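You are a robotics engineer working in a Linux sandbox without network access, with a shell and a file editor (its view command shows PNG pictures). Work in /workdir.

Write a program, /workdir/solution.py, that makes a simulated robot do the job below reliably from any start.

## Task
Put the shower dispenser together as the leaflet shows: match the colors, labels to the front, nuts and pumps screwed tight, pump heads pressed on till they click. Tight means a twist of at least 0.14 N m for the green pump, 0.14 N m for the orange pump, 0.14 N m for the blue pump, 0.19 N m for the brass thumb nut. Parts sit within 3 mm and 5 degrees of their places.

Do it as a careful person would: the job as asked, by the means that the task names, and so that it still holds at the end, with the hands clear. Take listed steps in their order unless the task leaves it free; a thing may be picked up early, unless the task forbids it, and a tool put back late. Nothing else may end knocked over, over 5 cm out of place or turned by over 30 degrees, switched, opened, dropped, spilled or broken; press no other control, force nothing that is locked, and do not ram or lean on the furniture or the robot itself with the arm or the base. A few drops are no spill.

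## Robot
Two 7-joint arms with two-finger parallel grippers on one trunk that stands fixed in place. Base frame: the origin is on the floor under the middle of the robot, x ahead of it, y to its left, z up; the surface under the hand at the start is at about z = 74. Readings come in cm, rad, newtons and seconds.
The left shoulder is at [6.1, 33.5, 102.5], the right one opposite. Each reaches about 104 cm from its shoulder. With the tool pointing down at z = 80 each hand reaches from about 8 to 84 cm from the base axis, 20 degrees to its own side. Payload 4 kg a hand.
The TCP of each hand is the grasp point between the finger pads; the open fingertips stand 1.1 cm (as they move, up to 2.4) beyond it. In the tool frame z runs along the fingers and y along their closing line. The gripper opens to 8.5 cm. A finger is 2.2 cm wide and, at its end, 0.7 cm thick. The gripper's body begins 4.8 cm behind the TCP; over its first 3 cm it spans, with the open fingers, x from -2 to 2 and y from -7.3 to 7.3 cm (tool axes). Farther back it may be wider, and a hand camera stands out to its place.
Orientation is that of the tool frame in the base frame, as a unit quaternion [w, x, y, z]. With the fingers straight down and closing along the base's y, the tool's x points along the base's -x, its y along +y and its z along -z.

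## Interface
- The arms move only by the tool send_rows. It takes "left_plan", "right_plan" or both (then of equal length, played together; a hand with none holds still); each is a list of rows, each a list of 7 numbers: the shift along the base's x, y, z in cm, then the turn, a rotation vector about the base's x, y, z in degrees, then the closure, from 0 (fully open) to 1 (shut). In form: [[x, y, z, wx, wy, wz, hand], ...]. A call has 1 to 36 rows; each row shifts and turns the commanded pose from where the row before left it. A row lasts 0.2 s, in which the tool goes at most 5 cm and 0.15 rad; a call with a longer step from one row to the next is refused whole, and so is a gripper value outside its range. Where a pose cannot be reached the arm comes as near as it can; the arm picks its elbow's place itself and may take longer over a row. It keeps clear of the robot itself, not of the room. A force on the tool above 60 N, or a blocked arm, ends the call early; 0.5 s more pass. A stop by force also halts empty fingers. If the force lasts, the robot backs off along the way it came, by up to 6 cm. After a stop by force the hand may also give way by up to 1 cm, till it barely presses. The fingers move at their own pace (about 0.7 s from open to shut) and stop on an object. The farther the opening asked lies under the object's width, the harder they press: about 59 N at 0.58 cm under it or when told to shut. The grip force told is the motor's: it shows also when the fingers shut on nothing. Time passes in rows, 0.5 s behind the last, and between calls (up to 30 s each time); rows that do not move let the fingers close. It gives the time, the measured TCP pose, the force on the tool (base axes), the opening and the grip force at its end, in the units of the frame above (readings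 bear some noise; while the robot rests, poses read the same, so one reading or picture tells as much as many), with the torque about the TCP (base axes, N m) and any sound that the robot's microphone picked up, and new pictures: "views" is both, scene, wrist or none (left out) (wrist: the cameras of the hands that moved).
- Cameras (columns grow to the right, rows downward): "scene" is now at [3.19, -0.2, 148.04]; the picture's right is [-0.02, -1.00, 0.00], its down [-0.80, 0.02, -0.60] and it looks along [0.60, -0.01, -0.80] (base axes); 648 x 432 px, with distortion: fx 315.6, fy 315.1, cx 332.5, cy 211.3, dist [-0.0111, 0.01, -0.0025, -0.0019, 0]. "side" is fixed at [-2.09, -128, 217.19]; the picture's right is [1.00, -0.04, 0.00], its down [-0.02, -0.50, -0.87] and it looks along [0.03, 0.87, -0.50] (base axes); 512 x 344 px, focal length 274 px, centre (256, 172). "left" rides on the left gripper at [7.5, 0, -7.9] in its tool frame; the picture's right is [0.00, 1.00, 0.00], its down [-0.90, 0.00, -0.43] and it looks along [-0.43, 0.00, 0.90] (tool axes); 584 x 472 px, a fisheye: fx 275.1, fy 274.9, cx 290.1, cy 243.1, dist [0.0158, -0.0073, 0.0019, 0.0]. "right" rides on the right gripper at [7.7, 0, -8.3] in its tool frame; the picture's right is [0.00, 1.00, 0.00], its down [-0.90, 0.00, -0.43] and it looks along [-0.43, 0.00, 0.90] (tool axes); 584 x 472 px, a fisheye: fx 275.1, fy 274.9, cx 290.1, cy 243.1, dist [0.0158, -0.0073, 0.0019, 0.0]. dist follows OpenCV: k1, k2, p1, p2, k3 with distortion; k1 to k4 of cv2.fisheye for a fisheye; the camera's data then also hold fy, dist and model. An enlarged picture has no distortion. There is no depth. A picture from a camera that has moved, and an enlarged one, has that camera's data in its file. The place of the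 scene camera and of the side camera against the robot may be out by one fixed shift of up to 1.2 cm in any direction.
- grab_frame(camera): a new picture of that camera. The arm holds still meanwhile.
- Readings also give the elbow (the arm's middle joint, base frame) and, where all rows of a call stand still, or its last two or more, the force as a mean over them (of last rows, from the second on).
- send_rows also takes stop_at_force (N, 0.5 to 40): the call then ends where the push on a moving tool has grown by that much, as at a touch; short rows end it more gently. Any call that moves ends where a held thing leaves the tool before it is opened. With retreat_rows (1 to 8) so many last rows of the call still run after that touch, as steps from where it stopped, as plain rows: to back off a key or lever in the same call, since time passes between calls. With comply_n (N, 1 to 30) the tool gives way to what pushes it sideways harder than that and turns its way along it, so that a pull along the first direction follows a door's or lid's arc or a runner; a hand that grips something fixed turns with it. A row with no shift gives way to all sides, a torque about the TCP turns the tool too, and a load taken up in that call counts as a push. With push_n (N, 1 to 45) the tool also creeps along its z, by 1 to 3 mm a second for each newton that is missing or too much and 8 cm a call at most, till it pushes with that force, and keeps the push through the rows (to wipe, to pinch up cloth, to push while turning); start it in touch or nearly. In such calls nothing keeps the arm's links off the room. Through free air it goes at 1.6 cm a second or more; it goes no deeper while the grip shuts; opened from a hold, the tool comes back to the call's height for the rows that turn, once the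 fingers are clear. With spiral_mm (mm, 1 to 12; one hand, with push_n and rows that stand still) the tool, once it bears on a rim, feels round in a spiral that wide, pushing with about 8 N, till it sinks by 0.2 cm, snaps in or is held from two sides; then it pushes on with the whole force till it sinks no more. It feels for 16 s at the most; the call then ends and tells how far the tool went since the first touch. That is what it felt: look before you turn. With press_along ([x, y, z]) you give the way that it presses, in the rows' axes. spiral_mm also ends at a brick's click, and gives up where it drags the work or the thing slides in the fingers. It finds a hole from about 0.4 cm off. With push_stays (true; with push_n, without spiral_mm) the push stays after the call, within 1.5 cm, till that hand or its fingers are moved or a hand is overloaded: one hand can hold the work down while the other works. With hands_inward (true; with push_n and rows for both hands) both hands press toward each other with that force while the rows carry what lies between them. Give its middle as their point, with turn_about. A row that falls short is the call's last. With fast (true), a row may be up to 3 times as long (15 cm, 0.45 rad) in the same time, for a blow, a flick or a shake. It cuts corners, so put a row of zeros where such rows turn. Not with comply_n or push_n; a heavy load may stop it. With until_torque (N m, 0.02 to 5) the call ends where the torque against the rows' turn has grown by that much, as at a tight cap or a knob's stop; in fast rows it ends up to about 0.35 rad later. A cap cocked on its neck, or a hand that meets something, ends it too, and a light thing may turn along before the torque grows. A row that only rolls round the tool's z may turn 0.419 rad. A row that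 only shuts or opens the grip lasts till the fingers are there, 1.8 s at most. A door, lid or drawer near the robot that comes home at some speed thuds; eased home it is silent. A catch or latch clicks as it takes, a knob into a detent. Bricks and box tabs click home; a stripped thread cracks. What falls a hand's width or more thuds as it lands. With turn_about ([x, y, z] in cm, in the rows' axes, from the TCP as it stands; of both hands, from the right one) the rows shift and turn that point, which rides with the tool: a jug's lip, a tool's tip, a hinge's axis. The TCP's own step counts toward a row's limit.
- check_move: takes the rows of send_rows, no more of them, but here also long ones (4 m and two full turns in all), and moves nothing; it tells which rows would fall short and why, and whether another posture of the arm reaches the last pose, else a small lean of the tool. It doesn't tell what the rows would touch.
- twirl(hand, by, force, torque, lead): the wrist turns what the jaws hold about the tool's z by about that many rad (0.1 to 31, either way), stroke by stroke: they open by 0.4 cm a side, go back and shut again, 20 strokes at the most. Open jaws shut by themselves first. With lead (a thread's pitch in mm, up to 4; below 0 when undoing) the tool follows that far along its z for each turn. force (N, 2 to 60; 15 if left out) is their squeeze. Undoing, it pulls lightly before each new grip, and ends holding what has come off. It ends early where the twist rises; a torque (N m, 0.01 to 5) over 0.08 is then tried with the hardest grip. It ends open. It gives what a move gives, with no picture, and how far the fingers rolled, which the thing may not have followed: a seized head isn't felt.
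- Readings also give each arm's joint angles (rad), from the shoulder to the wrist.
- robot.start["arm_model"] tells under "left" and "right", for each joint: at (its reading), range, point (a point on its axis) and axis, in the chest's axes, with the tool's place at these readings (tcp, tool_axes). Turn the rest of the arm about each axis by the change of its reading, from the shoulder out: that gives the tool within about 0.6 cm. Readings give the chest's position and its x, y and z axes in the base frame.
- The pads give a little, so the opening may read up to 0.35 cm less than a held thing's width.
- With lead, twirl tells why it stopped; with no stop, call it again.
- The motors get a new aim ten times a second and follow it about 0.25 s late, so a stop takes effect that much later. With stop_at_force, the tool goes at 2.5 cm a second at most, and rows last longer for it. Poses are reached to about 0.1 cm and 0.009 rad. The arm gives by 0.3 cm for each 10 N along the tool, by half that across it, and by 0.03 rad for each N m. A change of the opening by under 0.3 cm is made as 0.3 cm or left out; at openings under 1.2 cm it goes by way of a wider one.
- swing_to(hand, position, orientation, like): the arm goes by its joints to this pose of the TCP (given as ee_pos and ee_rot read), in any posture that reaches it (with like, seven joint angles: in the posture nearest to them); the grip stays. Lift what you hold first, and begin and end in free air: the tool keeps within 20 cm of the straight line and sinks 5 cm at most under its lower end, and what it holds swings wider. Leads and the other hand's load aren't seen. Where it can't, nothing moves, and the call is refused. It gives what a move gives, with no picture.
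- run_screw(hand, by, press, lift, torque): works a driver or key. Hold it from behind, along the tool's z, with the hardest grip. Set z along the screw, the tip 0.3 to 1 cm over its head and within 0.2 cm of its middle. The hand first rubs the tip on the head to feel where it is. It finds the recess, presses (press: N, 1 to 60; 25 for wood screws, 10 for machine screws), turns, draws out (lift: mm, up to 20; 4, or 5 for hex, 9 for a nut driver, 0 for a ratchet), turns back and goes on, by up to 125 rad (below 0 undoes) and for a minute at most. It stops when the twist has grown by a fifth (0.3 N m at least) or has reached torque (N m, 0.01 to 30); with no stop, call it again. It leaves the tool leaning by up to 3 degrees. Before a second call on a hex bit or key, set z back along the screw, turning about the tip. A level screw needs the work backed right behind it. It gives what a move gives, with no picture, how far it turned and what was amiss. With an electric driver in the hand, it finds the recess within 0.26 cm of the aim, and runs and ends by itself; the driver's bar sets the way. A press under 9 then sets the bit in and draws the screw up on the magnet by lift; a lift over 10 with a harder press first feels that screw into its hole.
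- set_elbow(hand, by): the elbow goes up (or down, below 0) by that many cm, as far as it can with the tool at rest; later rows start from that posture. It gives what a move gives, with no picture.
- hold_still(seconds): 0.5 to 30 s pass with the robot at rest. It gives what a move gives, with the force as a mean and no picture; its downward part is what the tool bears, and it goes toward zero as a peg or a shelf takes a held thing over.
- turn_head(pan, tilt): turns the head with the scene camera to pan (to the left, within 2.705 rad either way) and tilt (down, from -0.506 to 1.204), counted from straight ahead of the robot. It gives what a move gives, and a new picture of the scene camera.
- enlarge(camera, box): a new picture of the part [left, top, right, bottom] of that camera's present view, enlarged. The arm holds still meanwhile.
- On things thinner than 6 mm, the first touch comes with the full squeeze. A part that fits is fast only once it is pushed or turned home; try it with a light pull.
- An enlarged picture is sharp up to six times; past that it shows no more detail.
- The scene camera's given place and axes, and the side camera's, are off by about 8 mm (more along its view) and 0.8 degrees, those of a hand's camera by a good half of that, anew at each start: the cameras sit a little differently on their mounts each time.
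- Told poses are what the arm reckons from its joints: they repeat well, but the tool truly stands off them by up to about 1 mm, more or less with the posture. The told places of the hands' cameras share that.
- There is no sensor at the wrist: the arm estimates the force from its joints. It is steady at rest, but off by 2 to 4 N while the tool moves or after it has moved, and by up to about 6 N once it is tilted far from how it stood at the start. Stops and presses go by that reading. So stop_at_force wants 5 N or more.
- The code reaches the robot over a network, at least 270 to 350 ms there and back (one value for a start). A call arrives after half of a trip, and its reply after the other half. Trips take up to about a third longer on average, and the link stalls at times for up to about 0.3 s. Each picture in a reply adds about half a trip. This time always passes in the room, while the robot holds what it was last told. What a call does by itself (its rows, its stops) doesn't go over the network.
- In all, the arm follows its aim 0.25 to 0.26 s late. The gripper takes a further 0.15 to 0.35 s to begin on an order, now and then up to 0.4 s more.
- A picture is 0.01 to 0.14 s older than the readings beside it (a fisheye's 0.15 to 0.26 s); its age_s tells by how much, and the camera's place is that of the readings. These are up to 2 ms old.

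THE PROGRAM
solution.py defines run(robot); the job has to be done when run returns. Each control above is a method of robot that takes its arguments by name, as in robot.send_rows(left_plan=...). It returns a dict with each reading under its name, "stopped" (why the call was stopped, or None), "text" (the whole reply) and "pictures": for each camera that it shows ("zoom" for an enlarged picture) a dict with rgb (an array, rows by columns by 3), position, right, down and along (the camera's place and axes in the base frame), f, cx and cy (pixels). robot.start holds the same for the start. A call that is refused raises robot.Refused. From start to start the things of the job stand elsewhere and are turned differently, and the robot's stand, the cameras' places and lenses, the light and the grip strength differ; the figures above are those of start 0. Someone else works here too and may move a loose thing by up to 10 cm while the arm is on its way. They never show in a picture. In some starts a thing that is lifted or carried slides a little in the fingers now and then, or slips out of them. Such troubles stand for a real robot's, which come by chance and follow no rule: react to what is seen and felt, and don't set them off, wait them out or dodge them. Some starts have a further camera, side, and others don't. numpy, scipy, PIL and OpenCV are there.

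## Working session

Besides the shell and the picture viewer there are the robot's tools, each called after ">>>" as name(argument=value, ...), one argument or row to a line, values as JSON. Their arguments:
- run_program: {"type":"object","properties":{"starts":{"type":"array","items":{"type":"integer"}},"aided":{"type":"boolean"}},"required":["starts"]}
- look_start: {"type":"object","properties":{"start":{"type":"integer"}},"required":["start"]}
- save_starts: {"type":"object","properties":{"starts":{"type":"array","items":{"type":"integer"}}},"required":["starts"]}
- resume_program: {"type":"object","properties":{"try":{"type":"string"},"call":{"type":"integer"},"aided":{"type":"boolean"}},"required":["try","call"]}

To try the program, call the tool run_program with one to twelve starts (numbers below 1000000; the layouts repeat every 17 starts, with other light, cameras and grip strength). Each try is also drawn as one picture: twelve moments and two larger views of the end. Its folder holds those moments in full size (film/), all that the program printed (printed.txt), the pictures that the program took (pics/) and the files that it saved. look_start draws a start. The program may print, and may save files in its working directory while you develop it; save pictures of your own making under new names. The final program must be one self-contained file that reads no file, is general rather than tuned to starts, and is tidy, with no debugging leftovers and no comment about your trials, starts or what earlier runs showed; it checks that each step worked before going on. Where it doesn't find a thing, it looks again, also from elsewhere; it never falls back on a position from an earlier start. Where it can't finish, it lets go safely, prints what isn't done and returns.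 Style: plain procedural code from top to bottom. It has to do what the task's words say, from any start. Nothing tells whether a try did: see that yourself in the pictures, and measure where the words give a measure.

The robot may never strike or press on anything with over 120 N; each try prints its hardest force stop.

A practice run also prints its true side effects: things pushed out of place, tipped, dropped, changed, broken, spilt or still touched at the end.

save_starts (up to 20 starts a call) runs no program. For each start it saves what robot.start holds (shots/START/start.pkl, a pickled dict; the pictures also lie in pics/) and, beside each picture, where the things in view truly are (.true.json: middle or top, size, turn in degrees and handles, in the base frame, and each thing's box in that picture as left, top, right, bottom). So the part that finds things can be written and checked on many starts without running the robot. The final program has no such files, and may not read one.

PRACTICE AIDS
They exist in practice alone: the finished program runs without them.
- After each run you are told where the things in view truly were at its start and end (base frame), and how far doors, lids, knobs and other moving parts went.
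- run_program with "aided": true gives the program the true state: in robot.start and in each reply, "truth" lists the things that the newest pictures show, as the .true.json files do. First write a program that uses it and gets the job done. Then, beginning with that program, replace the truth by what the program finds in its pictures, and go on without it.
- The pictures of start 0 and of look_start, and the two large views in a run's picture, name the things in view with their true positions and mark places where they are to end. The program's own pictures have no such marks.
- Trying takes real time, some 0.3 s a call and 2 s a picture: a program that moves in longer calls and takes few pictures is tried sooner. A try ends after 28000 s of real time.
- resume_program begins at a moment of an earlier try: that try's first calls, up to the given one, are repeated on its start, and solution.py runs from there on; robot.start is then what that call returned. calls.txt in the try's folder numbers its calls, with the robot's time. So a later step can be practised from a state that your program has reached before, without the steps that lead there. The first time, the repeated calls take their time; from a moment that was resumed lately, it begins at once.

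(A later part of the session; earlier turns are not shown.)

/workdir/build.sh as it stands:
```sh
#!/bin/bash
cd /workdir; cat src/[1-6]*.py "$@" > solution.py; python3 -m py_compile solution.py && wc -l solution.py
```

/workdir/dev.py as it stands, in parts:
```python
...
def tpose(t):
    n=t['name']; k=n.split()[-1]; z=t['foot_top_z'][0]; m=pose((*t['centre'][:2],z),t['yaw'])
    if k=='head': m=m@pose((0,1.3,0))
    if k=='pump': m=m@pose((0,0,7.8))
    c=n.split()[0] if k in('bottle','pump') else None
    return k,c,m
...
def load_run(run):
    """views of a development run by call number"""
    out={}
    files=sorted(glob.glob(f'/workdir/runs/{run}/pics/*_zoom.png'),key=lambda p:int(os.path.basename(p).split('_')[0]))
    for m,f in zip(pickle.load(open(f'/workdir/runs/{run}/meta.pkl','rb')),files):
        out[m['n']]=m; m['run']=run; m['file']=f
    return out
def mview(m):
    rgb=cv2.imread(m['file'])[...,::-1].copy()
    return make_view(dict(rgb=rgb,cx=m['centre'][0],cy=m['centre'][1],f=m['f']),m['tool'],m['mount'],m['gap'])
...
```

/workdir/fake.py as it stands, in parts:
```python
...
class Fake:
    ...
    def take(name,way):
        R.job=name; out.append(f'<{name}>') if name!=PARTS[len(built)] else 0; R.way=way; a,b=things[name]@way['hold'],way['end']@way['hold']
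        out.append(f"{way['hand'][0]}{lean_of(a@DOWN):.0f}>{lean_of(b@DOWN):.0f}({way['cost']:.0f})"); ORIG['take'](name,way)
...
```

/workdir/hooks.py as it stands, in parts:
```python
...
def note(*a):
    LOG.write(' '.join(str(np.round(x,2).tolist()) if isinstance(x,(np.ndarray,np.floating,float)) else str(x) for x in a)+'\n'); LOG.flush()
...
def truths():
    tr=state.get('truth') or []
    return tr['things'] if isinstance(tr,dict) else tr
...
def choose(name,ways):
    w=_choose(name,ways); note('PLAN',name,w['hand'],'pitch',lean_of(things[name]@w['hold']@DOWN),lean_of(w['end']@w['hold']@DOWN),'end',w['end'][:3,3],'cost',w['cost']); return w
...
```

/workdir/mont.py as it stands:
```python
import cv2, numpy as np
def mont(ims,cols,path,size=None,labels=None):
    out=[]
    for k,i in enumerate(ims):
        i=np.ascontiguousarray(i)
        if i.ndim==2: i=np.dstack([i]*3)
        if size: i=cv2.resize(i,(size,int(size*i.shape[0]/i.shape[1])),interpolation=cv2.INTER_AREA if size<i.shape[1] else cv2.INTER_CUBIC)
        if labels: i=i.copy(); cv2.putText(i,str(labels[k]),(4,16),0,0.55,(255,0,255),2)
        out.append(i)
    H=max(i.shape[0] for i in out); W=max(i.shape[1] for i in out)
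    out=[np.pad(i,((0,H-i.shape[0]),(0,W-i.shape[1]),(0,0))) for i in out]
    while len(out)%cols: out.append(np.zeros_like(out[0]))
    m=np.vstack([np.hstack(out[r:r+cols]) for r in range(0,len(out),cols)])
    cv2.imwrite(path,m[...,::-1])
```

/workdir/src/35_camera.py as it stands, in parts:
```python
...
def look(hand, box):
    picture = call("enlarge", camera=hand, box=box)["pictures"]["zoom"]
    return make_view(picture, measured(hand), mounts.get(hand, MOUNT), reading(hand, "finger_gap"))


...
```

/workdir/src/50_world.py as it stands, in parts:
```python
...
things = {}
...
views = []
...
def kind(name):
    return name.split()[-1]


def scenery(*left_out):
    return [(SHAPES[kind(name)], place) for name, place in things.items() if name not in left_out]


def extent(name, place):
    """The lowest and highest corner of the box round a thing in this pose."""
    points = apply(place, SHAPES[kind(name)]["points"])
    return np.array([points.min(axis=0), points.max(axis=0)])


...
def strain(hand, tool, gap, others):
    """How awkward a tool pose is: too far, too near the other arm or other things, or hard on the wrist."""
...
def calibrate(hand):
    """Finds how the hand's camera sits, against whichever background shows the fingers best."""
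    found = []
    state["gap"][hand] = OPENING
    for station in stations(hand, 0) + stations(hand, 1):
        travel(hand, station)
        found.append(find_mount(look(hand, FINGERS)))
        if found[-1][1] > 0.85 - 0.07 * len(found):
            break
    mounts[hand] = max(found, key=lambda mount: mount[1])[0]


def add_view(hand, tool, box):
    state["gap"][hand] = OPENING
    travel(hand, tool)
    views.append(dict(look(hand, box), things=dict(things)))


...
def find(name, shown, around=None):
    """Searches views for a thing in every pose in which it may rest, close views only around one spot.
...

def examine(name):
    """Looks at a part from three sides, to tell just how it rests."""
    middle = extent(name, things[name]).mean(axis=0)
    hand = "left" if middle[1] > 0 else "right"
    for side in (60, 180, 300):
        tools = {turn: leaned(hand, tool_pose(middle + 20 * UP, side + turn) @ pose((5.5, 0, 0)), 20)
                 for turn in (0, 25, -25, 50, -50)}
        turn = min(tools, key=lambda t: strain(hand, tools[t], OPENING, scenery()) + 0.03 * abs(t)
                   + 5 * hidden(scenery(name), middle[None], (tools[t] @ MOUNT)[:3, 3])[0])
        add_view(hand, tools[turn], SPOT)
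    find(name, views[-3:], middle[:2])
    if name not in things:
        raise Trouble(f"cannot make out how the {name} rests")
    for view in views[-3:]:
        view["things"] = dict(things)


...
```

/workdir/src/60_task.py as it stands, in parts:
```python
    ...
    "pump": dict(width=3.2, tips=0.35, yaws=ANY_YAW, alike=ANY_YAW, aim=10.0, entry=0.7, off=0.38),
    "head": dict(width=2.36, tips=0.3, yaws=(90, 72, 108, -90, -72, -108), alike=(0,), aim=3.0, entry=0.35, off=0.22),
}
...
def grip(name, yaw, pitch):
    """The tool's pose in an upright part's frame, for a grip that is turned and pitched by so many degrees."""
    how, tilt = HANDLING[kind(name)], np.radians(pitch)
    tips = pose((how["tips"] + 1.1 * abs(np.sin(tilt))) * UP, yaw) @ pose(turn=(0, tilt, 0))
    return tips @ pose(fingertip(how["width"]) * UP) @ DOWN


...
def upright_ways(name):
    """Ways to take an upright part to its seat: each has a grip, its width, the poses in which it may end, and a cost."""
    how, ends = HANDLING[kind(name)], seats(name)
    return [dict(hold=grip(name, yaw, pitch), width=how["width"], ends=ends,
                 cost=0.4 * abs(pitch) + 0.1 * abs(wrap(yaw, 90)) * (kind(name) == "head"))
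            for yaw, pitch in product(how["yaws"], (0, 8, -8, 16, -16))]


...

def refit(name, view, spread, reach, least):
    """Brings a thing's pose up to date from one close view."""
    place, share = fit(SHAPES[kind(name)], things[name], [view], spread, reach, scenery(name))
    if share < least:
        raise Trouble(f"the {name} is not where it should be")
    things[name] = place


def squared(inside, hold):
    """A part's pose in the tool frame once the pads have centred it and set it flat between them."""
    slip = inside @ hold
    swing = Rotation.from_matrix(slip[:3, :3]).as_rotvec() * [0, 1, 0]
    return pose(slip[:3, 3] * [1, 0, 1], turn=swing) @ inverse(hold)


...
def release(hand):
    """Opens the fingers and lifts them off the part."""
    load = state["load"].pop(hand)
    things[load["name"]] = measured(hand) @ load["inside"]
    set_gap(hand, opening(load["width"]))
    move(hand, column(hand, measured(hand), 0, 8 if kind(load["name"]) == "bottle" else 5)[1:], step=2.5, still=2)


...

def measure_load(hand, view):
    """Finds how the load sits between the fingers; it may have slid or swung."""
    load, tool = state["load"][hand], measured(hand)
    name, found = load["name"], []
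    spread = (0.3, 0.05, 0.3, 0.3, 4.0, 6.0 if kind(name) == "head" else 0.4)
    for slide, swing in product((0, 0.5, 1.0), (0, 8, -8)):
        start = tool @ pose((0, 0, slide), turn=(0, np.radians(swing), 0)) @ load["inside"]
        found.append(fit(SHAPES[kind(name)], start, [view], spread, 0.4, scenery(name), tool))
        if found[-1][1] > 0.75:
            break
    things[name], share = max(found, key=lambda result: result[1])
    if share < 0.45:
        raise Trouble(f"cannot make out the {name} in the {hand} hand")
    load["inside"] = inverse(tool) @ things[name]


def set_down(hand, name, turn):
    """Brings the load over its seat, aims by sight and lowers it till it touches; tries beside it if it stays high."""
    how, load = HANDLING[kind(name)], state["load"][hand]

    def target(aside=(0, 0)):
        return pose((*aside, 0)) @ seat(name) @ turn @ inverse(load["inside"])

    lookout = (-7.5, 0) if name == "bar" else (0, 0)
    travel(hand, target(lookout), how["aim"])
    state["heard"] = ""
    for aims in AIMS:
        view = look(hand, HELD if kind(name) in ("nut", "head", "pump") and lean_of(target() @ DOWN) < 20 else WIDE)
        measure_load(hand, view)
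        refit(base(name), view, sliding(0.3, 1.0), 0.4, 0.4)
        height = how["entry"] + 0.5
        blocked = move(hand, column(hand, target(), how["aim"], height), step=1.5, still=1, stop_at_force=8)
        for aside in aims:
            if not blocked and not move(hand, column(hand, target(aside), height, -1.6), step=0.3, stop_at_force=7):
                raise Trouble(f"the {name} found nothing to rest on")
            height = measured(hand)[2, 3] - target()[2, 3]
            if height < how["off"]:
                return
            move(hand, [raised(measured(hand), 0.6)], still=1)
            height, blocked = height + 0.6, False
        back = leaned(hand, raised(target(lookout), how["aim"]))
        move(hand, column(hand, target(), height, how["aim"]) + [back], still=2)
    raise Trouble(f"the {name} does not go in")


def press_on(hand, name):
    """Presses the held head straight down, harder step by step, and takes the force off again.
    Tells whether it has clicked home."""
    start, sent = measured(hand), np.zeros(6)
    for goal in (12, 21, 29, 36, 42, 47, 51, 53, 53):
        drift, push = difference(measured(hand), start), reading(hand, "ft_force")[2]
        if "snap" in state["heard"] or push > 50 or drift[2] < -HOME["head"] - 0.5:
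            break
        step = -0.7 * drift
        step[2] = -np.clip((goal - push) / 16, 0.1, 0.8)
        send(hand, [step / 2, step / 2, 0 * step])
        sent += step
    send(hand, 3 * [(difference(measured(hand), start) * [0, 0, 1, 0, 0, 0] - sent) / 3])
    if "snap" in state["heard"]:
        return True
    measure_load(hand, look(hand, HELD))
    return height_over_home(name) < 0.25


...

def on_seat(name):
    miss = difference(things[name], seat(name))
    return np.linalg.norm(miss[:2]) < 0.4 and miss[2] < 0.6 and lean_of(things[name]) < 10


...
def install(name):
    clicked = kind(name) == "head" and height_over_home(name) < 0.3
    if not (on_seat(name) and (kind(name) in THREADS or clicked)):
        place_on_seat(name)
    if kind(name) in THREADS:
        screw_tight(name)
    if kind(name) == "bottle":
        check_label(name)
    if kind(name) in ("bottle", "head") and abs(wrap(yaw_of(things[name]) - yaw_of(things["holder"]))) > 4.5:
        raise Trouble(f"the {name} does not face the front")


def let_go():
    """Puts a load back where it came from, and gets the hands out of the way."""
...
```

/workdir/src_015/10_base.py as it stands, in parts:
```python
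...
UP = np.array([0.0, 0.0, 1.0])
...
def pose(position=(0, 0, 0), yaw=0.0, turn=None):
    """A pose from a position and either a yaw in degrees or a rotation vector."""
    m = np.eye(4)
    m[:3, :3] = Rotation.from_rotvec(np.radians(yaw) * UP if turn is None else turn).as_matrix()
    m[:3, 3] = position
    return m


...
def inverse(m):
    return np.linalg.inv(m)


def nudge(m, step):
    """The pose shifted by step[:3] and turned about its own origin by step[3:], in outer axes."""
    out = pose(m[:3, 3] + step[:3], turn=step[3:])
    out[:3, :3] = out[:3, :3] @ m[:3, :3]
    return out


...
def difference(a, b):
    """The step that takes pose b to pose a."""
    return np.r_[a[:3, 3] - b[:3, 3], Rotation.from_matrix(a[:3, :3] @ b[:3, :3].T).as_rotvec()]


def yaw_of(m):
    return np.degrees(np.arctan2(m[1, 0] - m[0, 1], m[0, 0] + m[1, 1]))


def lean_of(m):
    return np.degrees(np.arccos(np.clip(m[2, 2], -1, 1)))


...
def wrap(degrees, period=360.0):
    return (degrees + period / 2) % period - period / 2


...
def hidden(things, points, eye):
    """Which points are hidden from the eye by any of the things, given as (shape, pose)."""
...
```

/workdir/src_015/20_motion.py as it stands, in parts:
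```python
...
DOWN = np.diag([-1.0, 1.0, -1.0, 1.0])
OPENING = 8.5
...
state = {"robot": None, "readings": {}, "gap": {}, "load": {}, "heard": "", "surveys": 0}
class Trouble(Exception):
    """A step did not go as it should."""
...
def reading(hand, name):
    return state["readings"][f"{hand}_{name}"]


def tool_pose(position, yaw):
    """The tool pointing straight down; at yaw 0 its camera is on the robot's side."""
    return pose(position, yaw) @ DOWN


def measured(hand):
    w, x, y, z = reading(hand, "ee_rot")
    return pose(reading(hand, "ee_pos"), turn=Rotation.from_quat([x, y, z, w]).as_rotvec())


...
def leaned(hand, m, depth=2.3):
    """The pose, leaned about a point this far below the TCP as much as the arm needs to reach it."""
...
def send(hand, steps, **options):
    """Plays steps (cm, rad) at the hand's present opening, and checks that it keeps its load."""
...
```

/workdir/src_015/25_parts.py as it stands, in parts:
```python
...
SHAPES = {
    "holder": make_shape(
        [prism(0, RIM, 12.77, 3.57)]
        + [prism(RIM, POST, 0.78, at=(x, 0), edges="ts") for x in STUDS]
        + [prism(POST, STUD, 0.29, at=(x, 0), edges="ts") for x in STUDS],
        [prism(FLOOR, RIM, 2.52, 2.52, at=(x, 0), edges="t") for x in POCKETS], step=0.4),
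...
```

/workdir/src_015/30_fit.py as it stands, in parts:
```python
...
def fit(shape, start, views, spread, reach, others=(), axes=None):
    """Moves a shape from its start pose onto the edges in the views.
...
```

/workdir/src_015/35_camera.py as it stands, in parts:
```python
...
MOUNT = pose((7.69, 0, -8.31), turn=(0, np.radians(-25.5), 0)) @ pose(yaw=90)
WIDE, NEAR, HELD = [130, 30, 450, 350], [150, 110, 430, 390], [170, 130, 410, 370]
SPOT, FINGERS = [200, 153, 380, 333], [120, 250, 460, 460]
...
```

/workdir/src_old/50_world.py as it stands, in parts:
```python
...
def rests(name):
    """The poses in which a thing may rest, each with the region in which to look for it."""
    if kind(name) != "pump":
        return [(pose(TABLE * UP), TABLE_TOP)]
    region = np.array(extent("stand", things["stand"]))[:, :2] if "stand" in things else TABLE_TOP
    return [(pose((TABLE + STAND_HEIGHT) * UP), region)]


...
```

View /workdir/pics/q1.png

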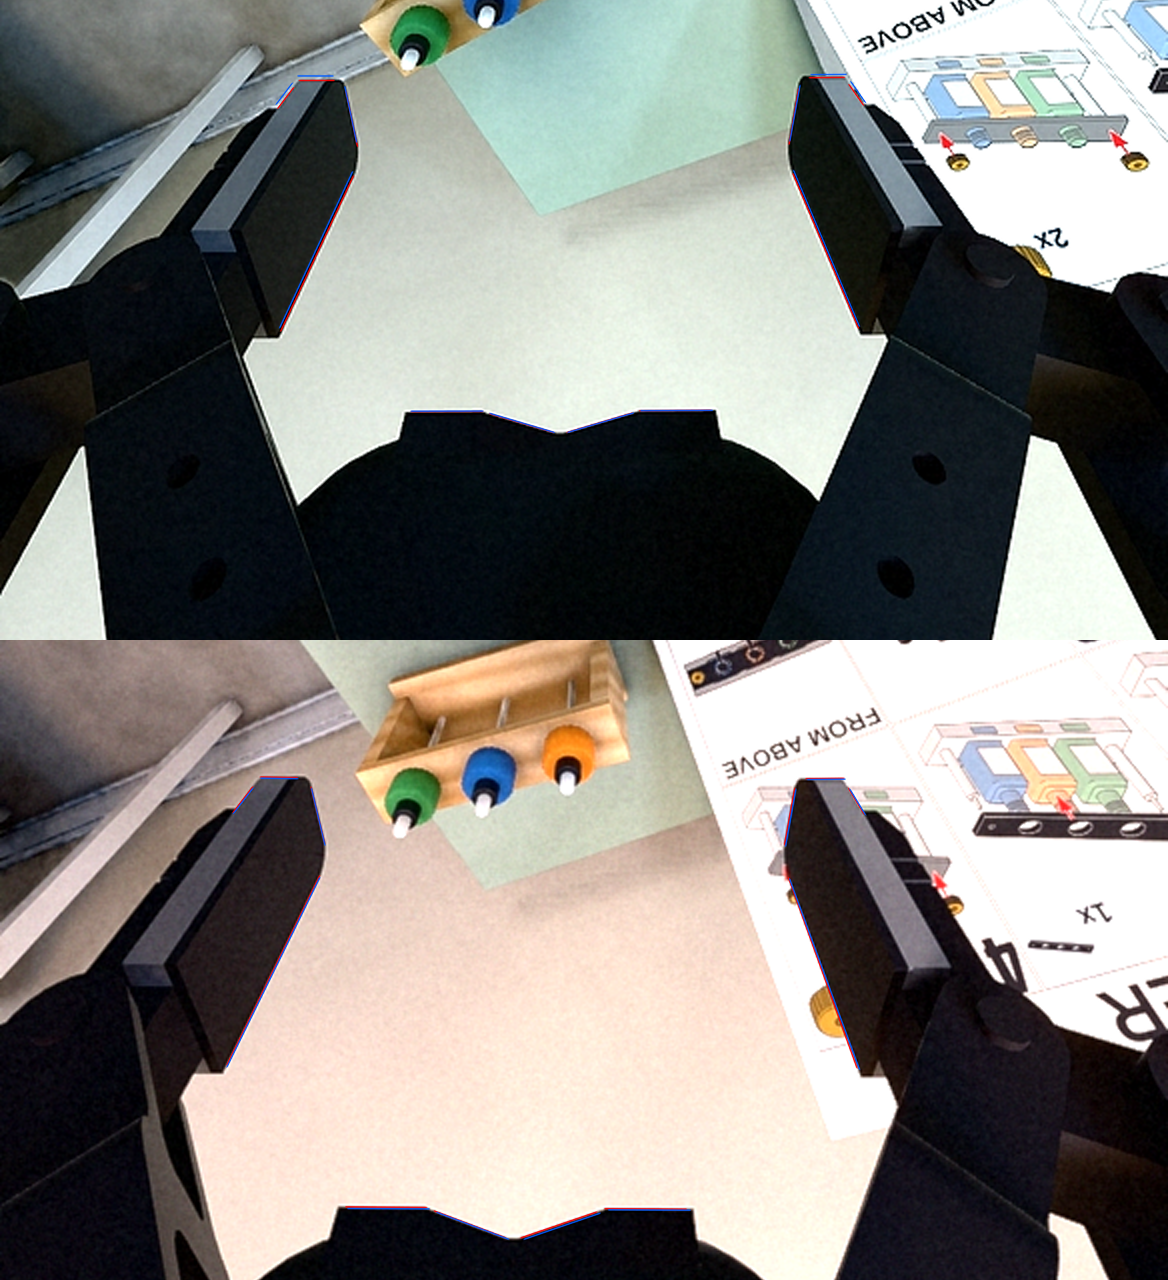

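```bash
cd /workdir; cat > q6.py <<'E'
from dev import *
import sys
for run in ('016_start42','016_start44'):
    V=load_run(run)
    for m in V.values():
        n=m['job']
        if m['tag'] not in('set_down','look_at_seated') or kind(n)!='head': continue
        things.clear(); things.update(m['things']); v=mview(m)
        p=m['tool']@m['load']['inside'] if m['load'] else things[n]
        tp=min([tpose(t)[2] for t in m['truth'] if 'head' in t['name']],key=lambda q:np.linalg.norm(q[:3,3]-p[:3,3]))
        sp=(0.3,0.05,0.3,0.3,4,6) if m['load'] else (0.15,0.15,0.5,0.5,0.5,6)
        t=time.time(); R=[fit(SHAPES['head'],nudge(p,np.radians([0,0,0,0,0,a])),[v],sp,0.4,scenery(n),m['tool'] if m['load'] else None) for a in range(-24,25,8)]
        print(run[-2:],n[:2],m['tag'][:3],' '.join(f'{wrap(yaw_of(q)-yaw_of(tp)):+.0f}:{s:.2f}' for q,s in R),f'{time.time()-t:.1f}s')
V=load_run('016_start42')
for run in ('016_start42','016_start44'):
  for m in load_run(run).values():
    n=m['job']
    if m['tag']!='set_down': continue
    things.clear(); things.update(m['things']); v=mview(m); p=m['tool']@m['load']['inside']; o=[]
    for sp in ((0.3,0.05,0.3,0.3,4,6 if kind(n)=='head' else 0.4),(0.3,0.1,0.3,2.5,4,6 if kind(n)=='head' else 1.5)):
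        q,s=fit(SHAPES[kind(n)],p,[v],sp,0.4,scenery(n),m['tool'])
        t=min([t for t in m['truth'] if t['name'].split()[-1]==kind(n)],key=lambda t:np.linalg.norm(tpose(t)[2][:3,3]-p[:3,3]))
        o.append(f"{s:.2f} d{(difference(inverse(m['tool'])@q,m['load']['inside'])*[1,1,1,57.3,57.3,57.3]).round(1)} lean {lean_of(q):.1f}/{t['tilt']}")
    print(run[-2:],n[:1]+kind(n)[:3],' | '.join(o))
E
python3 q6.py
```

```text
42 gr set -13:0.63 +1:0.95 +1:0.95 +12:0.62 +21:0.63 +25:0.63 +35:0.57 0.2s
42 gr loo -8:0.72 -1:0.91 +0:0.96 +15:0.78 +21:0.76 +29:0.76 +39:0.68 0.2s
42 or set -22:0.56 -14:0.55 +0:0.81 +0:0.80 +0:0.82 +19:0.75 +25:0.78 0.2s
42 or loo -22:0.58 -14:0.60 -0:0.86 -0:0.87 -0:0.86 +13:0.62 +22:0.66 0.2s
42 bl set -13:0.71 -0:0.93 -0:0.93 +13:0.64 +18:0.58 +29:0.67 +37:0.74 0.2s
42 bl loo -12:0.66 -0:0.88 -0:0.89 +13:0.65 +21:0.61 +27:0.61 +40:0.59 0.2s
44 gr set -23:0.69 -19:0.62 +1:0.85 +0:0.88 +0:0.89 +22:0.61 +26:0.66 0.2s
44 gr loo -22:0.53 -13:0.57 +0:0.84 +0:0.84 +0:0.84 +14:0.55 +24:0.54 0.2s
44 or set -27:0.56 -15:0.59 -6:0.59 -0:0.89 +6:0.64 +20:0.51 +21:0.55 0.2s
44 or loo -22:0.71 -14:0.74 +0:0.94 +0:0.94 +12:0.76 +14:0.71 +25:0.66 0.2s
44 bl set -27:0.74 -22:0.70 +0:0.94 +0:0.93 +0:0.93 +22:0.68 +29:0.76 0.2s
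44 bl loo -21:0.61 -13:0.65 +0:0.91 +0:0.90 +0:0.93 +13:0.64 +23:0.63 0.2s
42 gbot 0.79 d[-0.   0.  -0.1 -0.1 -0.1  0. ] lean 0.2/0 | 0.88 d[-0.   0.  -0.1 -0.3 -0.1  0. ] lean 0.4/0
42 obot 0.87 d[ 0.  0. -0.  0.  0.  0.] lean 0.2/0 | 0.87 d[ 0.  -0.  -0.   0.1  0.   0.2] lean 0.1/0
42 bbot 0.48 d[ 0.   0.  -0.1  0.3 -0.1 -0.1] lean 4.4/8 | 0.71 d[ 0.  -0.3 -0.1  2.3 -0.  -0.7] lean 6.1/8
42 bbot 0.66 d[-0.  -0.  -0.   0.2 -0.3 -0.2] lean 4.4/6 | 0.80 d[-0.  -0.2 -0.   1.  -0.4 -0.3] lean 5.1/6
42 bbar 0.88 d[ 0.  -0.  -0.  -0.   0.1 -0.1] lean 0.3/0 | 0.87 d[ 0.  -0.  -0.  -0.4  0.1 -0.1] lean 0.6/0
42 fnut 0.98 d[-0.  -0.  -0.   0.   0.7 -0. ] lean 1.0/1 | 0.96 d[-0.  -0.  -0.   0.4  0.7 -0. ] lean 1.1/1
42 snut 0.98 d[-0.1 -0.  -0.   0.   0.6 -0. ] lean 0.7/1 | 0.98 d[-0.1 -0.  -0.   0.2  0.6 -0. ] lean 0.9/1
42 gpum 0.89 d[-0.   0.  -0.1 -0.2  0.3  0. ] lean 0.4/0 | 0.89 d[-0.   0.  -0.1 -0.2  0.3  0. ] lean 0.4/0
42 opum 0.91 d[-0.   0.  -0.1 -0.   0.3  0. ] lean 0.3/0 | 0.92 d[-0.   0.  -0.1 -0.   0.3  0. ] lean 0.3/0
42 bpum 0.89 d[ 0.  -0.  -0.1  0.1  0.4 -0. ] lean 0.4/0 | 0.89 d[ 0.  -0.  -0.1  0.1  0.4  0. ] lean 0.4/0
42 ghea 0.62 d[-0.   0.  -0.1  0.  -1.4 -0.5] lean 1.3/1 | 0.63 d[-0.  -0.  -0.1  0.3 -1.5 -0.5] lean 1.4/1
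42 ohea 0.80 d[ 0.  -0.  -0.1 -0.   0.5 -0.3] lean 1.0/0 | 0.81 d[ 0.  -0.  -0.1 -0.   0.5 -0.3] lean 1.0/0
42 bhea 0.64 d[ 0.  -0.  -0.1 -0.   2.  -2. ] lean 2.3/1 | 0.64 d[ 0.   0.  -0.1 -0.1  2.  -1.6] lean 2.3/1
44 gbot 0.85 d[-0.2  0.  -0.  -0.1  0.1  0.1] lean 0.5/0 | 0.86 d[-0.2  0.1 -0.  -0.5  0.1  0.2] lean 0.4/0
44 obot 0.96 d[-0.1 -0.  -0.   0.2  0.2  0. ] lean 0.2/0 | 0.97 d[-0.1 -0.  -0.   0.3  0.2  0.2] lean 0.3/0
44 bbot 0.74 d[ 0.   0.  -0.  -0.1  0.1  0.1] lean 0.1/0 | 0.85 d[ 0.   0.1 -0.1 -0.5  0.1  0.4] lean 0.5/0
44 bbar 0.93 d[ 0.1 -0.  -0.1 -0.   0.3  0.1] lean 0.2/0 | 0.93 d[ 0.1  0.  -0.1 -1.1  0.3  0.1] lean 1.2/0
44 fnut 0.89 d[ 0.1 -0.  -0.1 -0.   0.8 -0. ] lean 0.9/0 | 0.89 d[ 0.1 -0.  -0.1 -0.4  0.8 -0. ] lean 0.9/0
44 snut 1.00 d[-0.  -0.  -0.1 -0.   0.3  0. ] lean 0.5/0 | 1.00 d[-0.  -0.  -0.1  0.   0.3  0. ] lean 0.5/0
44 gpum 0.89 d[-0.  -0.  -0.1 -0.1  0.  -0. ] lean 3.8/4 | 0.89 d[-0.  -0.  -0.1 -0.1  0.  -0. ] lean 3.8/4
44 opum 0.92 d[-0.  -0.  -0.1  0.1 -0.1  0. ] lean 0.8/1 | 0.92 d[-0.  -0.  -0.1  0.1 -0.1  0. ] lean 0.8/1
44 bpum 0.91 d[ 0.  -0.  -0.   0.1  0.   0. ] lean 0.3/0 | 0.91 d[ 0.  -0.  -0.   0.1  0.   0. ] lean 0.3/0
44 ghea 0.88 d[ 0.  -0.   0.  -0.   0.2  0.5] lean 0.4/0 | 0.87 d[ 0.  -0.   0.  -0.2  0.2  0.4] lean 0.4/0
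44 ohea 0.89 d[-0.1  0.   0.   0.   0.1  0.2] lean 0.2/0 | 0.89 d[-0.   0.   0.   0.1  0.1  0.2] lean 0.3/0
44 bhea 0.93 d[-0.  -0.  -0.  -0.   0.4 -0. ] lean 0.3/0 | 0.90 d[ 0.   0.  -0.  -0.4  0.4 -0. ] lean 0.5/0
```

```bash
cd /workdir; python3 - <<'E'
p='src/60_task.py'; s=open(p).read()
a=s.index('def refit('); b=s.index('def squared(')
s=s[:a]+'''def best_fit(name, starts, view, spread, reach, axes=None):
    """The best fit of a thing from start poses, the likeliest first, and its merit.
    A head's thin spout is also sought to either side."""
    found, others = [], scenery(name)
    for start in starts:
        for turn in range(-30, 31, 6) if kind(name) == "head" else (0,):
            turned = nudge(start, np.radians([0, 0, 0, 0, 0, turn]))
            place, share = fit(SHAPES[kind(name)], turned, [view], spread, reach, others, axes)
            found.append((place, share - 0.003 * abs(turn) - 0.03 * (start is not starts[0])))
        best = max(found, key=lambda result: result[1])
        if best[1] > 0.78:
            break
    return best


def refit(name, view, spread, reach, least):
    """Brings a thing's pose up to date from one close view."""
    place, merit = best_fit(name, [things[name]], view, spread, reach)
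    if merit < least:
        raise Trouble(f"the {name} is not where it should be")
    things[name] = place


'''+s[b:]
a=s.index('def measure_load('); b=s.index('def set_down(')
s=s[:a]+'''def measure_load(hand, view):
    """Finds how the load sits between the fingers; it may have slid, swung or turned, or be cocked."""
    load, tool = state["load"][hand], measured(hand)
    name = load["name"]
    starts = [tool @ pose((0, 0, slide), turn=np.radians([cock, swing, 0])) @ load["inside"]
              for cock, slide, swing in product((0, 2.5, -2.5, 5, -5), (0, 0.5, 1.0), (0, 8, -8))]
    spread = (0.3, 0.07, 0.3, 0.5, 4.0, 6.0 if kind(name) == "head" else 0.6)
    things[name], merit = best_fit(name, starts, view, spread, 0.4, tool)
    if merit < 0.45:
        raise Trouble(f"cannot make out the {name} in the {hand} hand")
    load["inside"] = inverse(tool) @ things[name]


'''+s[b:]
s=s.replace('''    """Presses the held head straight down, harder step by step, and takes the force off again.
    Tells whether it has clicked home."""
    start, sent''','''    """If the held head still points to the front, presses it straight down, harder step by step,
    and takes the force off again. Tells whether it has clicked home."""
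    measure_load(hand, look(hand, HELD))
    if abs(askew(name)) > 2.5 and "snap" not in state["heard"]:
        return False
    start, sent''')
s=s.replace('''def on_seat(name):''','''def askew(name):
    return wrap(yaw_of(things[name]) - yaw_of(things["holder"]))


def on_seat(name):''')
s=s.replace('abs(wrap(yaw_of(things[name]) - yaw_of(things["holder"]))) > 4.5','abs(askew(name)) > 4.5')
s=s.replace('yaws=(90, 72, 108, -90, -72, -108)','yaws=(75, 105, -75, -105)').replace('"head": dict(width=2.36','"head": dict(width=2.3')
s=s.replace('''    return [dict(hold=grip(name, yaw, pitch), width=how["width"], ends=ends,
                 cost=0.4 * abs(pitch) + 0.1 * abs(wrap(yaw, 90)) * (kind(name) == "head"))
''','''    return [dict(hold=grip(name, yaw, pitch), width=how["width"], ends=ends, cost=0.4 * abs(pitch))
''')
open(p,'w').write(s)
p='src/50_world.py'; s=open(p).read()
s=s.replace("if found[-1][1] > 0.85 - 0.07 * len(found):","if max(share for _, share in found) > 0.98 - 0.05 * len(found):")
a=s.index('def examine('); b=s.index('    find(name, views[-3:], middle[:2])')
s=s[:a]+'''def examine(name):
    """Looks at a part from three sides, a small one from close by, to tell just how it rests."""
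    middle = extent(name, things[name]).mean(axis=0)
    hand = "left" if middle[1] > 0 else "right"
    for side in (60, 180, 300):
        options = []
        for height, turn in product((8, 14, 20) if kind(name) in ("nut", "head") else (20,), (0, 25, -25, 50, -50)):
            tool = leaned(hand, tool_pose(middle + height * UP, side + turn) @ pose((1.7 + 0.19 * height, 0, 0)), height)
            cost = strain(hand, tool, OPENING, scenery()) + 0.03 * abs(turn) + 0.15 * height
            options.append((cost + 5 * hidden(scenery(name), middle[None], (tool @ MOUNT)[:3, 3])[0], tool))
        add_view(hand, min(options, key=lambda option: option[0])[1], SPOT)
'''+s[b:]
open(p,'w').write(s)
E
cat > q7.py <<'E'
from dev import *
for run in ('016_start42','016_start44'):
  for m in load_run(run).values():
    n=m['job']
    if m['tag']!='set_down' or kind(n) in('nut','pump'): continue
    things.clear(); things.update(m['things']); v=mview(m); p=m['tool']@m['load']['inside']
    state['load'][m['hand']]=dict(m['load']); import dev; dev.measured=lambda h:m['tool']
    t0=time.time(); measure_load(m['hand'],v); q=things[n]
    t=min([t for t in m['truth'] if t['name'].split()[-1]==kind(n)],key=lambda t:np.linalg.norm(tpose(t)[2][:3,3]-p[:3,3]))
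    print(run[-2:],n[:1]+kind(n)[:3],(difference(inverse(m['tool'])@q,m['load']['inside'])*[1,1,1,57.3,57.3,57.3]).round(1),f"lean {lean_of(q):.1f}/{t['tilt']} yaw {wrap(yaw_of(q)-t['yaw'],90):.1f} {time.time()-t0:.1f}s")
E
python3 q7.py
```

```text
42 gbot [-0.   0.  -0.1 -0.2 -0.1  0. ] lean 0.3/0 yaw -0.3 0.0s
42 obot [ 0.  -0.  -0.   0.   0.   0.1] lean 0.2/0 yaw 0.1 0.0s
42 bbot [ 0.  -0.4 -0.1  2.9 -0.  -0.1] lean 6.7/8 yaw 0.2 1.1s
42 bbot [-0.  -0.4 -0.   2.3 -0.3  0.2] lean 6.4/6 yaw -0.3 1.2s
42 bbar [ 0.  -0.  -0.  -0.   0.1 -0.1] lean 0.3/0 yaw 0.2 0.0s
42 ghea [-0.  -0.  -0.1 -0.1 -1.4 10.4] lean 1.3/1 yaw 0.8 0.3s
42 ohea [ 0.  -0.  -0.1 -0.   0.5 -0.3] lean 1.0/0 yaw 0.3 0.2s
42 bhea [ 0.   0.  -0.1  0.   2.1 11.5] lean 2.3/1 yaw -0.4 0.2s
44 gbot [-0.2  0.1 -0.  -0.3  0.1  0.1] lean 0.4/0 yaw -0.2 0.0s
44 obot [-0.1 -0.  -0.   0.2  0.1  0.1] lean 0.3/0 yaw 0.0 0.0s
44 bbot [ 0.   0.  -0.  -0.3  0.1  0.2] lean 0.2/0 yaw -0.3 0.0s
44 bbar [ 0.1 -0.  -0.1 -0.1  0.3  0.1] lean 0.2/0 yaw 0.1 0.0s
44 ghea [ 0.  -0.   0.  -0.   0.2  0.5] lean 0.4/0 yaw 0.5 0.3s
44 ohea [-0.   0.   0.   0.   0.1  0.2] lean 0.2/0 yaw -0.3 0.3s
44 bhea [-0.  -0.  -0.  -0.1  0.4 -0. ] lean 0.3/0 yaw 0.3 0.3s
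```

```bash
cd /workdir; cat > twist.py <<'E'
_run4=run
def run(robot):
    key=round(robot.start['left_ee_pos'][0]+robot.start['right_ee_pos'][1],2)
    _run4(robot)
    if key not in (3.91,) or len(built)<12: return
    def tell(tag,hand):
        look(hand,WIDE); note('TWIST',tag,reading(hand,'torque')[2],reading(hand,'ft_force')[2],yaw_of(measured(hand)@DOWN),[(t['name'][:9],t['yaw'],t['centre'][2]) for t in truths() if t['centre'][2]>80 and any(k in t['name'] for k in('head','blue'))])
    try:
        name='blue head'; way=choose(name,[w for w in upright_ways(name) if w['cost']==0]); take(name,way); hand=way['hand']; tell('gripped',hand)
        for d in (-5,-5,-5,5,5,5,5,5,5,-5,-5,-5):
            send(hand,[np.radians([0,0,0,0,0,d]),np.zeros(6),np.zeros(6)]); tell(d,hand)
        for k in range(4):
            send(hand,[np.array([0,0,0.3,0,0,0]),np.zeros(6),np.zeros(6)]); tell('up',hand)
        send(hand,4*[np.array([0,0,-0.3,0,0,0])]); release(hand); let_go()
    except Exception:
        import traceback; note('CRASH',traceback.format_exc())
E
timeout 500 python3 fake.py 0 0 1 6 11 12 13 14 15 16 2>&1 | cut -c1-260; ./build.sh hooks.py twist.py
```

```text
The dispenser is together.
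0 cpu 10 t 512 pics 56 {'slack': (1.0, 'blue head'), 'room': (0.4, 'blue head/blue pump'), 'j7': (142.0, ''), 'bend': (107.0, 'orange pump'), 'under': (11.0, 'second nut'), 'table': (5.8, 'second nut')} 
     | gbo r0>0(0) | obo l0>0(0) | bbo l0>0(0) | bba l0>0(1) | fnu l0>0(3) | snu r8>8(6) | gpu r0>0(4) | opu r0>0(3) | bpu r0>0(3) | ghe l0>0(0) | ohe r0>0(3) | bhe r0>0(1)
The dispenser is together.
1 cpu 9 t 531 pics 56 {'slack': (1.0, 'first nut'), 'room': (0.4, 'blue head/blue pump'), 'j7': (156.0, 'orange head'), 'bend': (107.0, 'orange head'), 'under': (25.0, 'bar'), 'table': (6.0, 'blue head')} 
     | gbo l0>0(0) | obo r0>0(0) | bbo l0>0(1) | bba l0>0(1) | fnu r0>0(3) | snu r0>0(3) | gpu r0>0(3) | opu r0>0(3) | bpu r0>0(3) | ghe l0>0(2) | ohe r0>0(1) | bhe r0>0(4)
The dispenser is together.
6 cpu 9 t 505 pics 56 {'slack': (1.1, 'green head'), 'room': (0.4, 'blue head/blue pump'), 'j7': (147.0, 'blue head'), 'bend': (105.0, 'green head'), 'under': (21.0, 'second nut'), 'table': (6.0, 'blue head')} 
     | gbo l0>0(0) | obo l0>0(0) | bbo l0>0(0) | bba l0>0(1) | fnu r0>0(3) | snu r0>0(3) | gpu r0>0(3) | opu r0>0(3) | bpu r0>0(3) | ghe r0>0(0) | ohe r0>0(0) | bhe r0>0(3)
The dispenser is together.
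11 cpu 9 t 493 pics 57 {'slack': (1.1, 'orange bottle'), 'room': (0.4, 'blue head/blue pump'), 'j7': (143.0, 'green head'), 'bend': (107.0, 'green bottle'), 'under': (20.0, 'second nut'), 'table': (5.8, 'green head')} 
     | gbo l0>0(0) | obo l0>0(0) | bbo l0>0(1) | bba l0>0(1) | fnu r0>0(3) | snu r0>0(3) | gpu r0>0(3) | opu r0>0(3) | bpu r0>0(3) | ghe r8>8(7) | ohe r0>0(1) | bhe r0>0(0)
The dispenser is together.
12 cpu 9 t 564 pics 56 {'slack': (1.0, 'first nut'), 'room': (0.4, 'blue head/blue pump'), 'j7': (173.0, 'green bottle'), 'bend': (108.0, 'orange pump'), 'under': (24.0, 'blue head'), 'table': (6.0, 'blue head')} 
     | gbo l0>0(3) | obo l0>0(3) | bbo l0>0(0) | bba l0>0(1) | fnu l0>0(5) | snu r0>0(3) | gpu r0>0(3) | opu r0>0(3) | bpu r0>0(3) | ghe r0>0(1) | ohe r0>0(1) | bhe r0>0(2)
The dispenser is together.
13 cpu 10 t 541 pics 57 {'slack': (1.0, 'blue bottle'), 'room': (0.2, 'bar/orange bottle'), 'j7': (161.0, 'orange head'), 'bend': (106.0, 'first nut'), 'under': (24.0, 'first nut'), 'table': (5.5, 'green head')} 
     | gbo r0>0(1) | obo l0>0(0) | bbo l0>0(3) | bba l0>0(32) | fnu r0>0(3) | snu r0>0(3) | gpu r0>0(3) | opu r0>0(3) | bpu r0>0(3) | ghe r16>16(8) | ohe r0>0(2) | bhe r0>0(1)
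The dispenser is together.
14 cpu 12 t 534 pics 57 {'slack': (1.0, 'green pump'), 'room': (0.4, 'blue head/blue pump'), 'j7': (145.0, ''), 'bend': (108.0, 'blue bottle'), 'under': (18.0, 'first nut'), 'table': (5.8, 'first nut')} 
     | gbo l0>0(0) | obo l0>0(0) | bbo l0>0(1) | bba l0>0(1) | fnu r8>8(6) | snu r0>0(3) | gpu r0>0(3) | opu r0>0(3) | bpu r0>0(3) | ghe r0>0(0) | ohe r0>0(1) | bhe r0>0(0)
The dispenser is together.
15 cpu 13 t 535 pics 56 {'slack': (1.1, 'green head'), 'room': (0.4, 'blue head/blue pump'), 'j7': (155.0, 'orange head'), 'bend': (106.0, 'orange pump'), 'under': (26.0, 'second nut'), 'table': (6.0, 'blue head')} 
     | gbo r0>0(0) | obo l0>0(1) | bbo l0>0(0) | bba l0>0(1) | fnu r0>0(3) | snu r0>0(3) | gpu r0>0(3) | opu r0>0(4) | bpu r0>0(3) | ghe l0>0(3) | ohe r0>0(2) | bhe r0>0(2)
The dispenser is together.
16 cpu 13 t 532 pics 58 {'slack': (1.0, 'blue bottle'), 'room': (0.4, 'blue head/blue pump'), 'j7': (161.0, 'orange head'), 'bend': (108.0, 'orange bottle'), 'under': (19.0, 'bar'), 'table': (6.0, 'blue head')} 
     | gbo r0>0(0) | obo l0>0(0) | bbo l0>0(1) | bba l0>0(1) | fnu r0>0(3) | snu r0>0(3) | gpu r0>0(3) | opu r0>0(3) | bpu r0>0(3) | ghe r0>0(2) | ohe r0>0(3) | bhe r0>0(0)
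1560 solution.py
```

```bash
cd /workdir; grep -h "PLAN bar" runs/015_start47/log.txt
```

```text
PLAN bar right pitch 0.0 0.01 end [54.9, -8.27, 85.19] cost 31.22
```

>>> run_program(
  starts=[42,43,45,46],
  aided=true,
)

```text
start 42: the program ran to its end; ended at 1678 s after 375 calls; force stops 0; side effects: none; picture: runs/017_start42/film.png
truly, at the start (base frame, cm): dispenser holder middle [61.4, -2.1, 80.6], turned -85.0 degrees; green shampoo bottle middle [63.5, 28.6, 80.6], turned 63.0 degrees; orange conditioner bottle middle [45.8, -5.4, 80.6], turned -70.0 degrees; blue body wash bottle middle [80.3, 32.9, 80.6], turned 84.0 degrees; lock bar middle [49.2, 24.2, 74.4], turned -91.0 degrees; green pump middle [64.9, -37.5, 82.1], turned -84.0 degrees; pump head middle [49.4, -12.8, 74.9], turned -56.0 degrees; orange pump middle [63.8, -27.1, 82.1], turned -84.0 degrees; pump head middle [52.5, -24.1, 74.9], turned -121.0 degrees; blue pump middle [64.4, -32.3, 82.1], turned -84.0 degrees; pump head middle [44.2, -37.7, 74.9], turned -54.0 degrees; brass thumb nut middle [45.1, -22.5, 74.7], turned 160.0 degrees; brass thumb nut middle [38.6, -29.2, 74.7], turned -81.0 degrees; pump drying stand middle [64.4, -32.3, 79.0], turned -84.0 degrees; shower dispenser leaflet middle [78.7, 5.4, 87.3], turned -88.0 degrees
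truly, at the end (base frame, cm): dispenser holder middle [61.4, -2.1, 80.6], turned -85.0 degrees; green shampoo bottle middle [60.8, 4.0, 81.4], turned -85.0 degrees; orange conditioner bottle middle [61.4, -2.2, 81.4], turned -85.0 degrees; blue body wash bottle middle [61.9, -8.3, 81.4], turned -85.0 degrees; lock bar middle [61.5, -2.1, 85.6], turned -85.0 degrees; green pump middle [60.8, 4.0, 84.5], turned 50.0 degrees; pump head middle [59.5, 3.9, 90.3], turned -86.0 degrees; orange pump middle [61.4, -2.2, 84.5], turned 41.0 degrees; pump head middle [60.1, -2.3, 90.3], turned -85.0 degrees; blue pump middle [61.9, -8.3, 84.5], turned -20.0 degrees; pump head middle [60.7, -8.5, 90.3], turned -84.0 degrees; brass thumb nut middle [62.5, -13.3, 86.8], turned -147.0 degrees; brass thumb nut middle [60.4, 9.0, 86.8], turned -25.0 degrees; pump drying stand middle [64.4, -32.3, 79.0], turned -84.0 degrees
Trouble: cannot make out the blue head in the right hand.
The dispenser is together.

start 43: the program ran to its end; ended at 1567 s after 376 calls; force stops 0; side effects: none; picture: runs/017_start43/film.png
truly, at the start (base frame, cm): dispenser holder middle [50.7, -6.2, 80.6], turned -19.0 degrees; green shampoo bottle middle [58.2, 25.5, 80.6], turned 48.0 degrees; orange conditioner bottle middle [55.1, 9.4, 80.6], turned -72.0 degrees; blue body wash bottle middle [63.9, 7.3, 80.6], turned 180.0 degrees; lock bar middle [44.1, 23.9, 74.4], turned -80.0 degrees; green pump middle [71.4, -41.4, 82.1], turned -97.0 degrees; pump head middle [51.7, -20.5, 74.9], turned 105.0 degrees; orange pump middle [72.6, -31.1, 82.1], turned -97.0 degrees; pump head middle [60.9, -24.8, 74.9], turned -117.0 degrees; blue pump middle [72.0, -36.3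, 82.1], turned -97.0 degrees; pump head middle [57.3, -40.4, 74.9], turned -52.0 degrees; brass thumb nut middle [43.5, -27.8, 74.7], turned -77.0 degrees; brass thumb nut middle [40.0, -36.1, 74.7], turned -120.0 degrees; pump drying stand middle [72.0, -36.3, 79.0], turned -97.0 degrees
truly, at the end (base frame, cm): dispenser holder middle [50.8, -6.3, 80.6], turned -19.0 degrees; green shampoo bottle middle [44.9, -4.3, 81.4], turned -19.0 degrees; orange conditioner bottle middle [50.7, -6.4, 81.4], turned -18.0 degrees; blue body wash bottle middle [56.6, -8.3, 81.4], turned -20.0 degrees; lock bar middle [50.8, -6.3, 85.6], turned -18.0 degrees; green pump middle [44.9, -4.3, 84.5], turned -9.0 degrees; pump head middle [44.5, -5.5, 90.3], turned -19.0 degrees; orange pump middle [50.7, -6.4, 84.5], turned -160.0 degrees; pump head middle [49.5, -6.9, 90.3], turned -66.0 degrees; blue pump middle [56.6, -8.3, 84.5], turned -102.0 degrees; pump head middle [56.2, -9.6, 90.3], turned -18.0 degrees; brass thumb nut middle [61.4, -9.9, 86.8], turned -109.0 degrees; brass thumb nut middle [40.2, -2.7, 86.8], turned -133.0 degrees; pump drying stand middle [72.0, -36.3, 79.0], turned -97.0 degrees
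Trouble: the orange head does not face the front.
The dispenser is together.

start 45: the program ran to its end; ended at 1363 s after 294 calls; force stops 0; side effects: none; picture: runs/017_start45/film.png
truly, at the start (base frame, cm): dispenser holder middle [51.9, -3.5, 80.6], turned -157.0 degrees; green shampoo bottle middle [54.7, 21.8, 80.6], turned 133.0 degrees; orange conditioner bottle middle [67.8, 38.7, 80.6], turned 124.0 degrees; blue body wash bottle middle [55.5, 35.0, 80.6], turned -29.0 degrees; lock bar middle [42.8, 29.4, 74.4], turned -105.0 degrees; green pump middle [62.7, -30.4, 82.1], turned -90.0 degrees; pump head middle [49.0, -14.8, 74.9], turned -89.0 degrees; orange pump middle [62.7, -20.0, 82.1], turned -90.0 degrees; pump head middle [48.1, -25.5, 74.9], turned -94.0 degrees; blue pump middle [62.7, -25.2, 82.1], turned -90.0 degrees; pump head middle [47.1, -32.5, 74.9], turned -118.0 degrees; brass thumb nut middle [40.8, -22.1, 74.7], turned 150.0 degrees; brass thumb nut middle [39.6, -27.1, 74.7], turned 5.0 degrees; pump drying stand middle [62.7, -25.2, 79.0], turned -90.0 degrees; shower dispenser leaflet middle [77.9, 12.2, 87.3], turned -91.0 degrees
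truly, at the end (base frame, cm): dispenser holder middle [51.9, -3.5, 80.6], turned -157.0 degrees; green shampoo bottle middle [57.5, -1.1, 81.4], turned -156.0 degrees; orange conditioner bottle middle [51.8, -3.5, 81.4], turned -156.0 degrees; blue body wash bottle middle [46.2, -5.9, 81.4], turned -156.0 degrees; lock bar middle [51.8, -3.6, 85.6], turned -157.0 degrees; green pump middle [57.5, -1.1, 84.5], turned 38.0 degrees; pump head middle [45.7, -4.7, 90.3], turned -157.0 degrees; orange pump middle [51.8, -3.5, 84.5], turned -142.0 degrees; pump head middle [51.3, -2.4, 90.3], turned -157.0 degrees; blue pump middle [46.2, -5.9, 84.5], turned -141.0 degrees; pump head middle [57.0, 0.1, 90.3], turned -157.0 degrees; brass thumb nut middle [41.6, -8.0, 86.8], turned 177.0 degrees; brass thumb nut middle [62.1, 1.0, 86.8], turned -6.0 degrees; pump drying stand middle [62.7, -25.2, 79.0], turned -90.0 degrees; shower dispenser leaflet middle [77.9, 12.2, 87.3], turned -91.0 degrees
The dispenser is together.

start 46: the program ran to its end; ended at 1552 s after 340 calls; force stops 0; side effects: none; picture: runs/017_start46/film.png
truly, at the start (base frame, cm): dispenser holder middle [50.9, -1.5, 80.6], turned 146.0 degrees; green shampoo bottle middle [68.8, 26.2, 80.6], turned -3.0 degrees; orange conditioner bottle middle [78.4, 23.5, 80.6], turned -144.0 degrees; blue body wash bottle middle [61.6, 31.9, 80.6], turned -115.0 degrees; lock bar middle [45.2, 24.0, 74.4], turned -110.0 degrees; green pump middle [62.3, -29.0, 82.1], turned -96.0 degrees; pump head middle [42.1, -19.8, 74.9], turned -75.0 degrees; orange pump middle [63.5, -18.6, 82.1], turned -96.0 degrees; pump head middle [51.7, -27.1, 74.9], turned -107.0 degrees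; blue pump middle [62.9, -23.8, 82.1], turned -96.0 degrees; pump head middle [42.2, -32.4, 74.9], turned -99.0 degrees; brass thumb nut middle [54.4, -16.5, 74.7], turned 82.0 degrees; brass thumb nut middle [45.6, -27.8, 74.7], turned 7.0 degrees; pump drying stand middle [62.9, -23.8, 79.0], turned -96.0 degrees
truly, at the end (base frame, cm): dispenser holder middle [50.9, -1.5, 80.6], turned 146.0 degrees; green shampoo bottle middle [56.0, -5.1, 81.4], turned 146.0 degrees; orange conditioner bottle middle [50.8, -1.5, 81.4], turned 146.0 degrees; blue body wash bottle middle [45.8, 1.9, 81.4], turned 146.0 degrees; lock bar middle [51.0, -1.6, 85.6], turned 146.0 degrees; green pump middle [56.0, -5.1, 84.5], turned 170.0 degrees; pump head middle [56.7, -4.0, 90.3], turned 146.0 degrees; orange pump middle [50.8, -1.5, 84.5], turned -161.0 degrees; pump head middle [51.5, -0.4, 90.3], turned 146.0 degrees; blue pump middle [45.8, 1.9, 84.6], turned -115.0 degrees; pump head middle [46.5, 2.9, 90.3], turned 146.0 degrees; brass thumb nut middle [60.1, -7.8, 86.8], turned -170.0 degrees; brass thumb nut middle [41.6, 4.7, 86.8], turned -51.0 degrees; pump drying stand middle [62.9, -23.8, 79.0], turned -96.0 degrees
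Trouble: the bar is not where it should be.
The dispenser is together.
```

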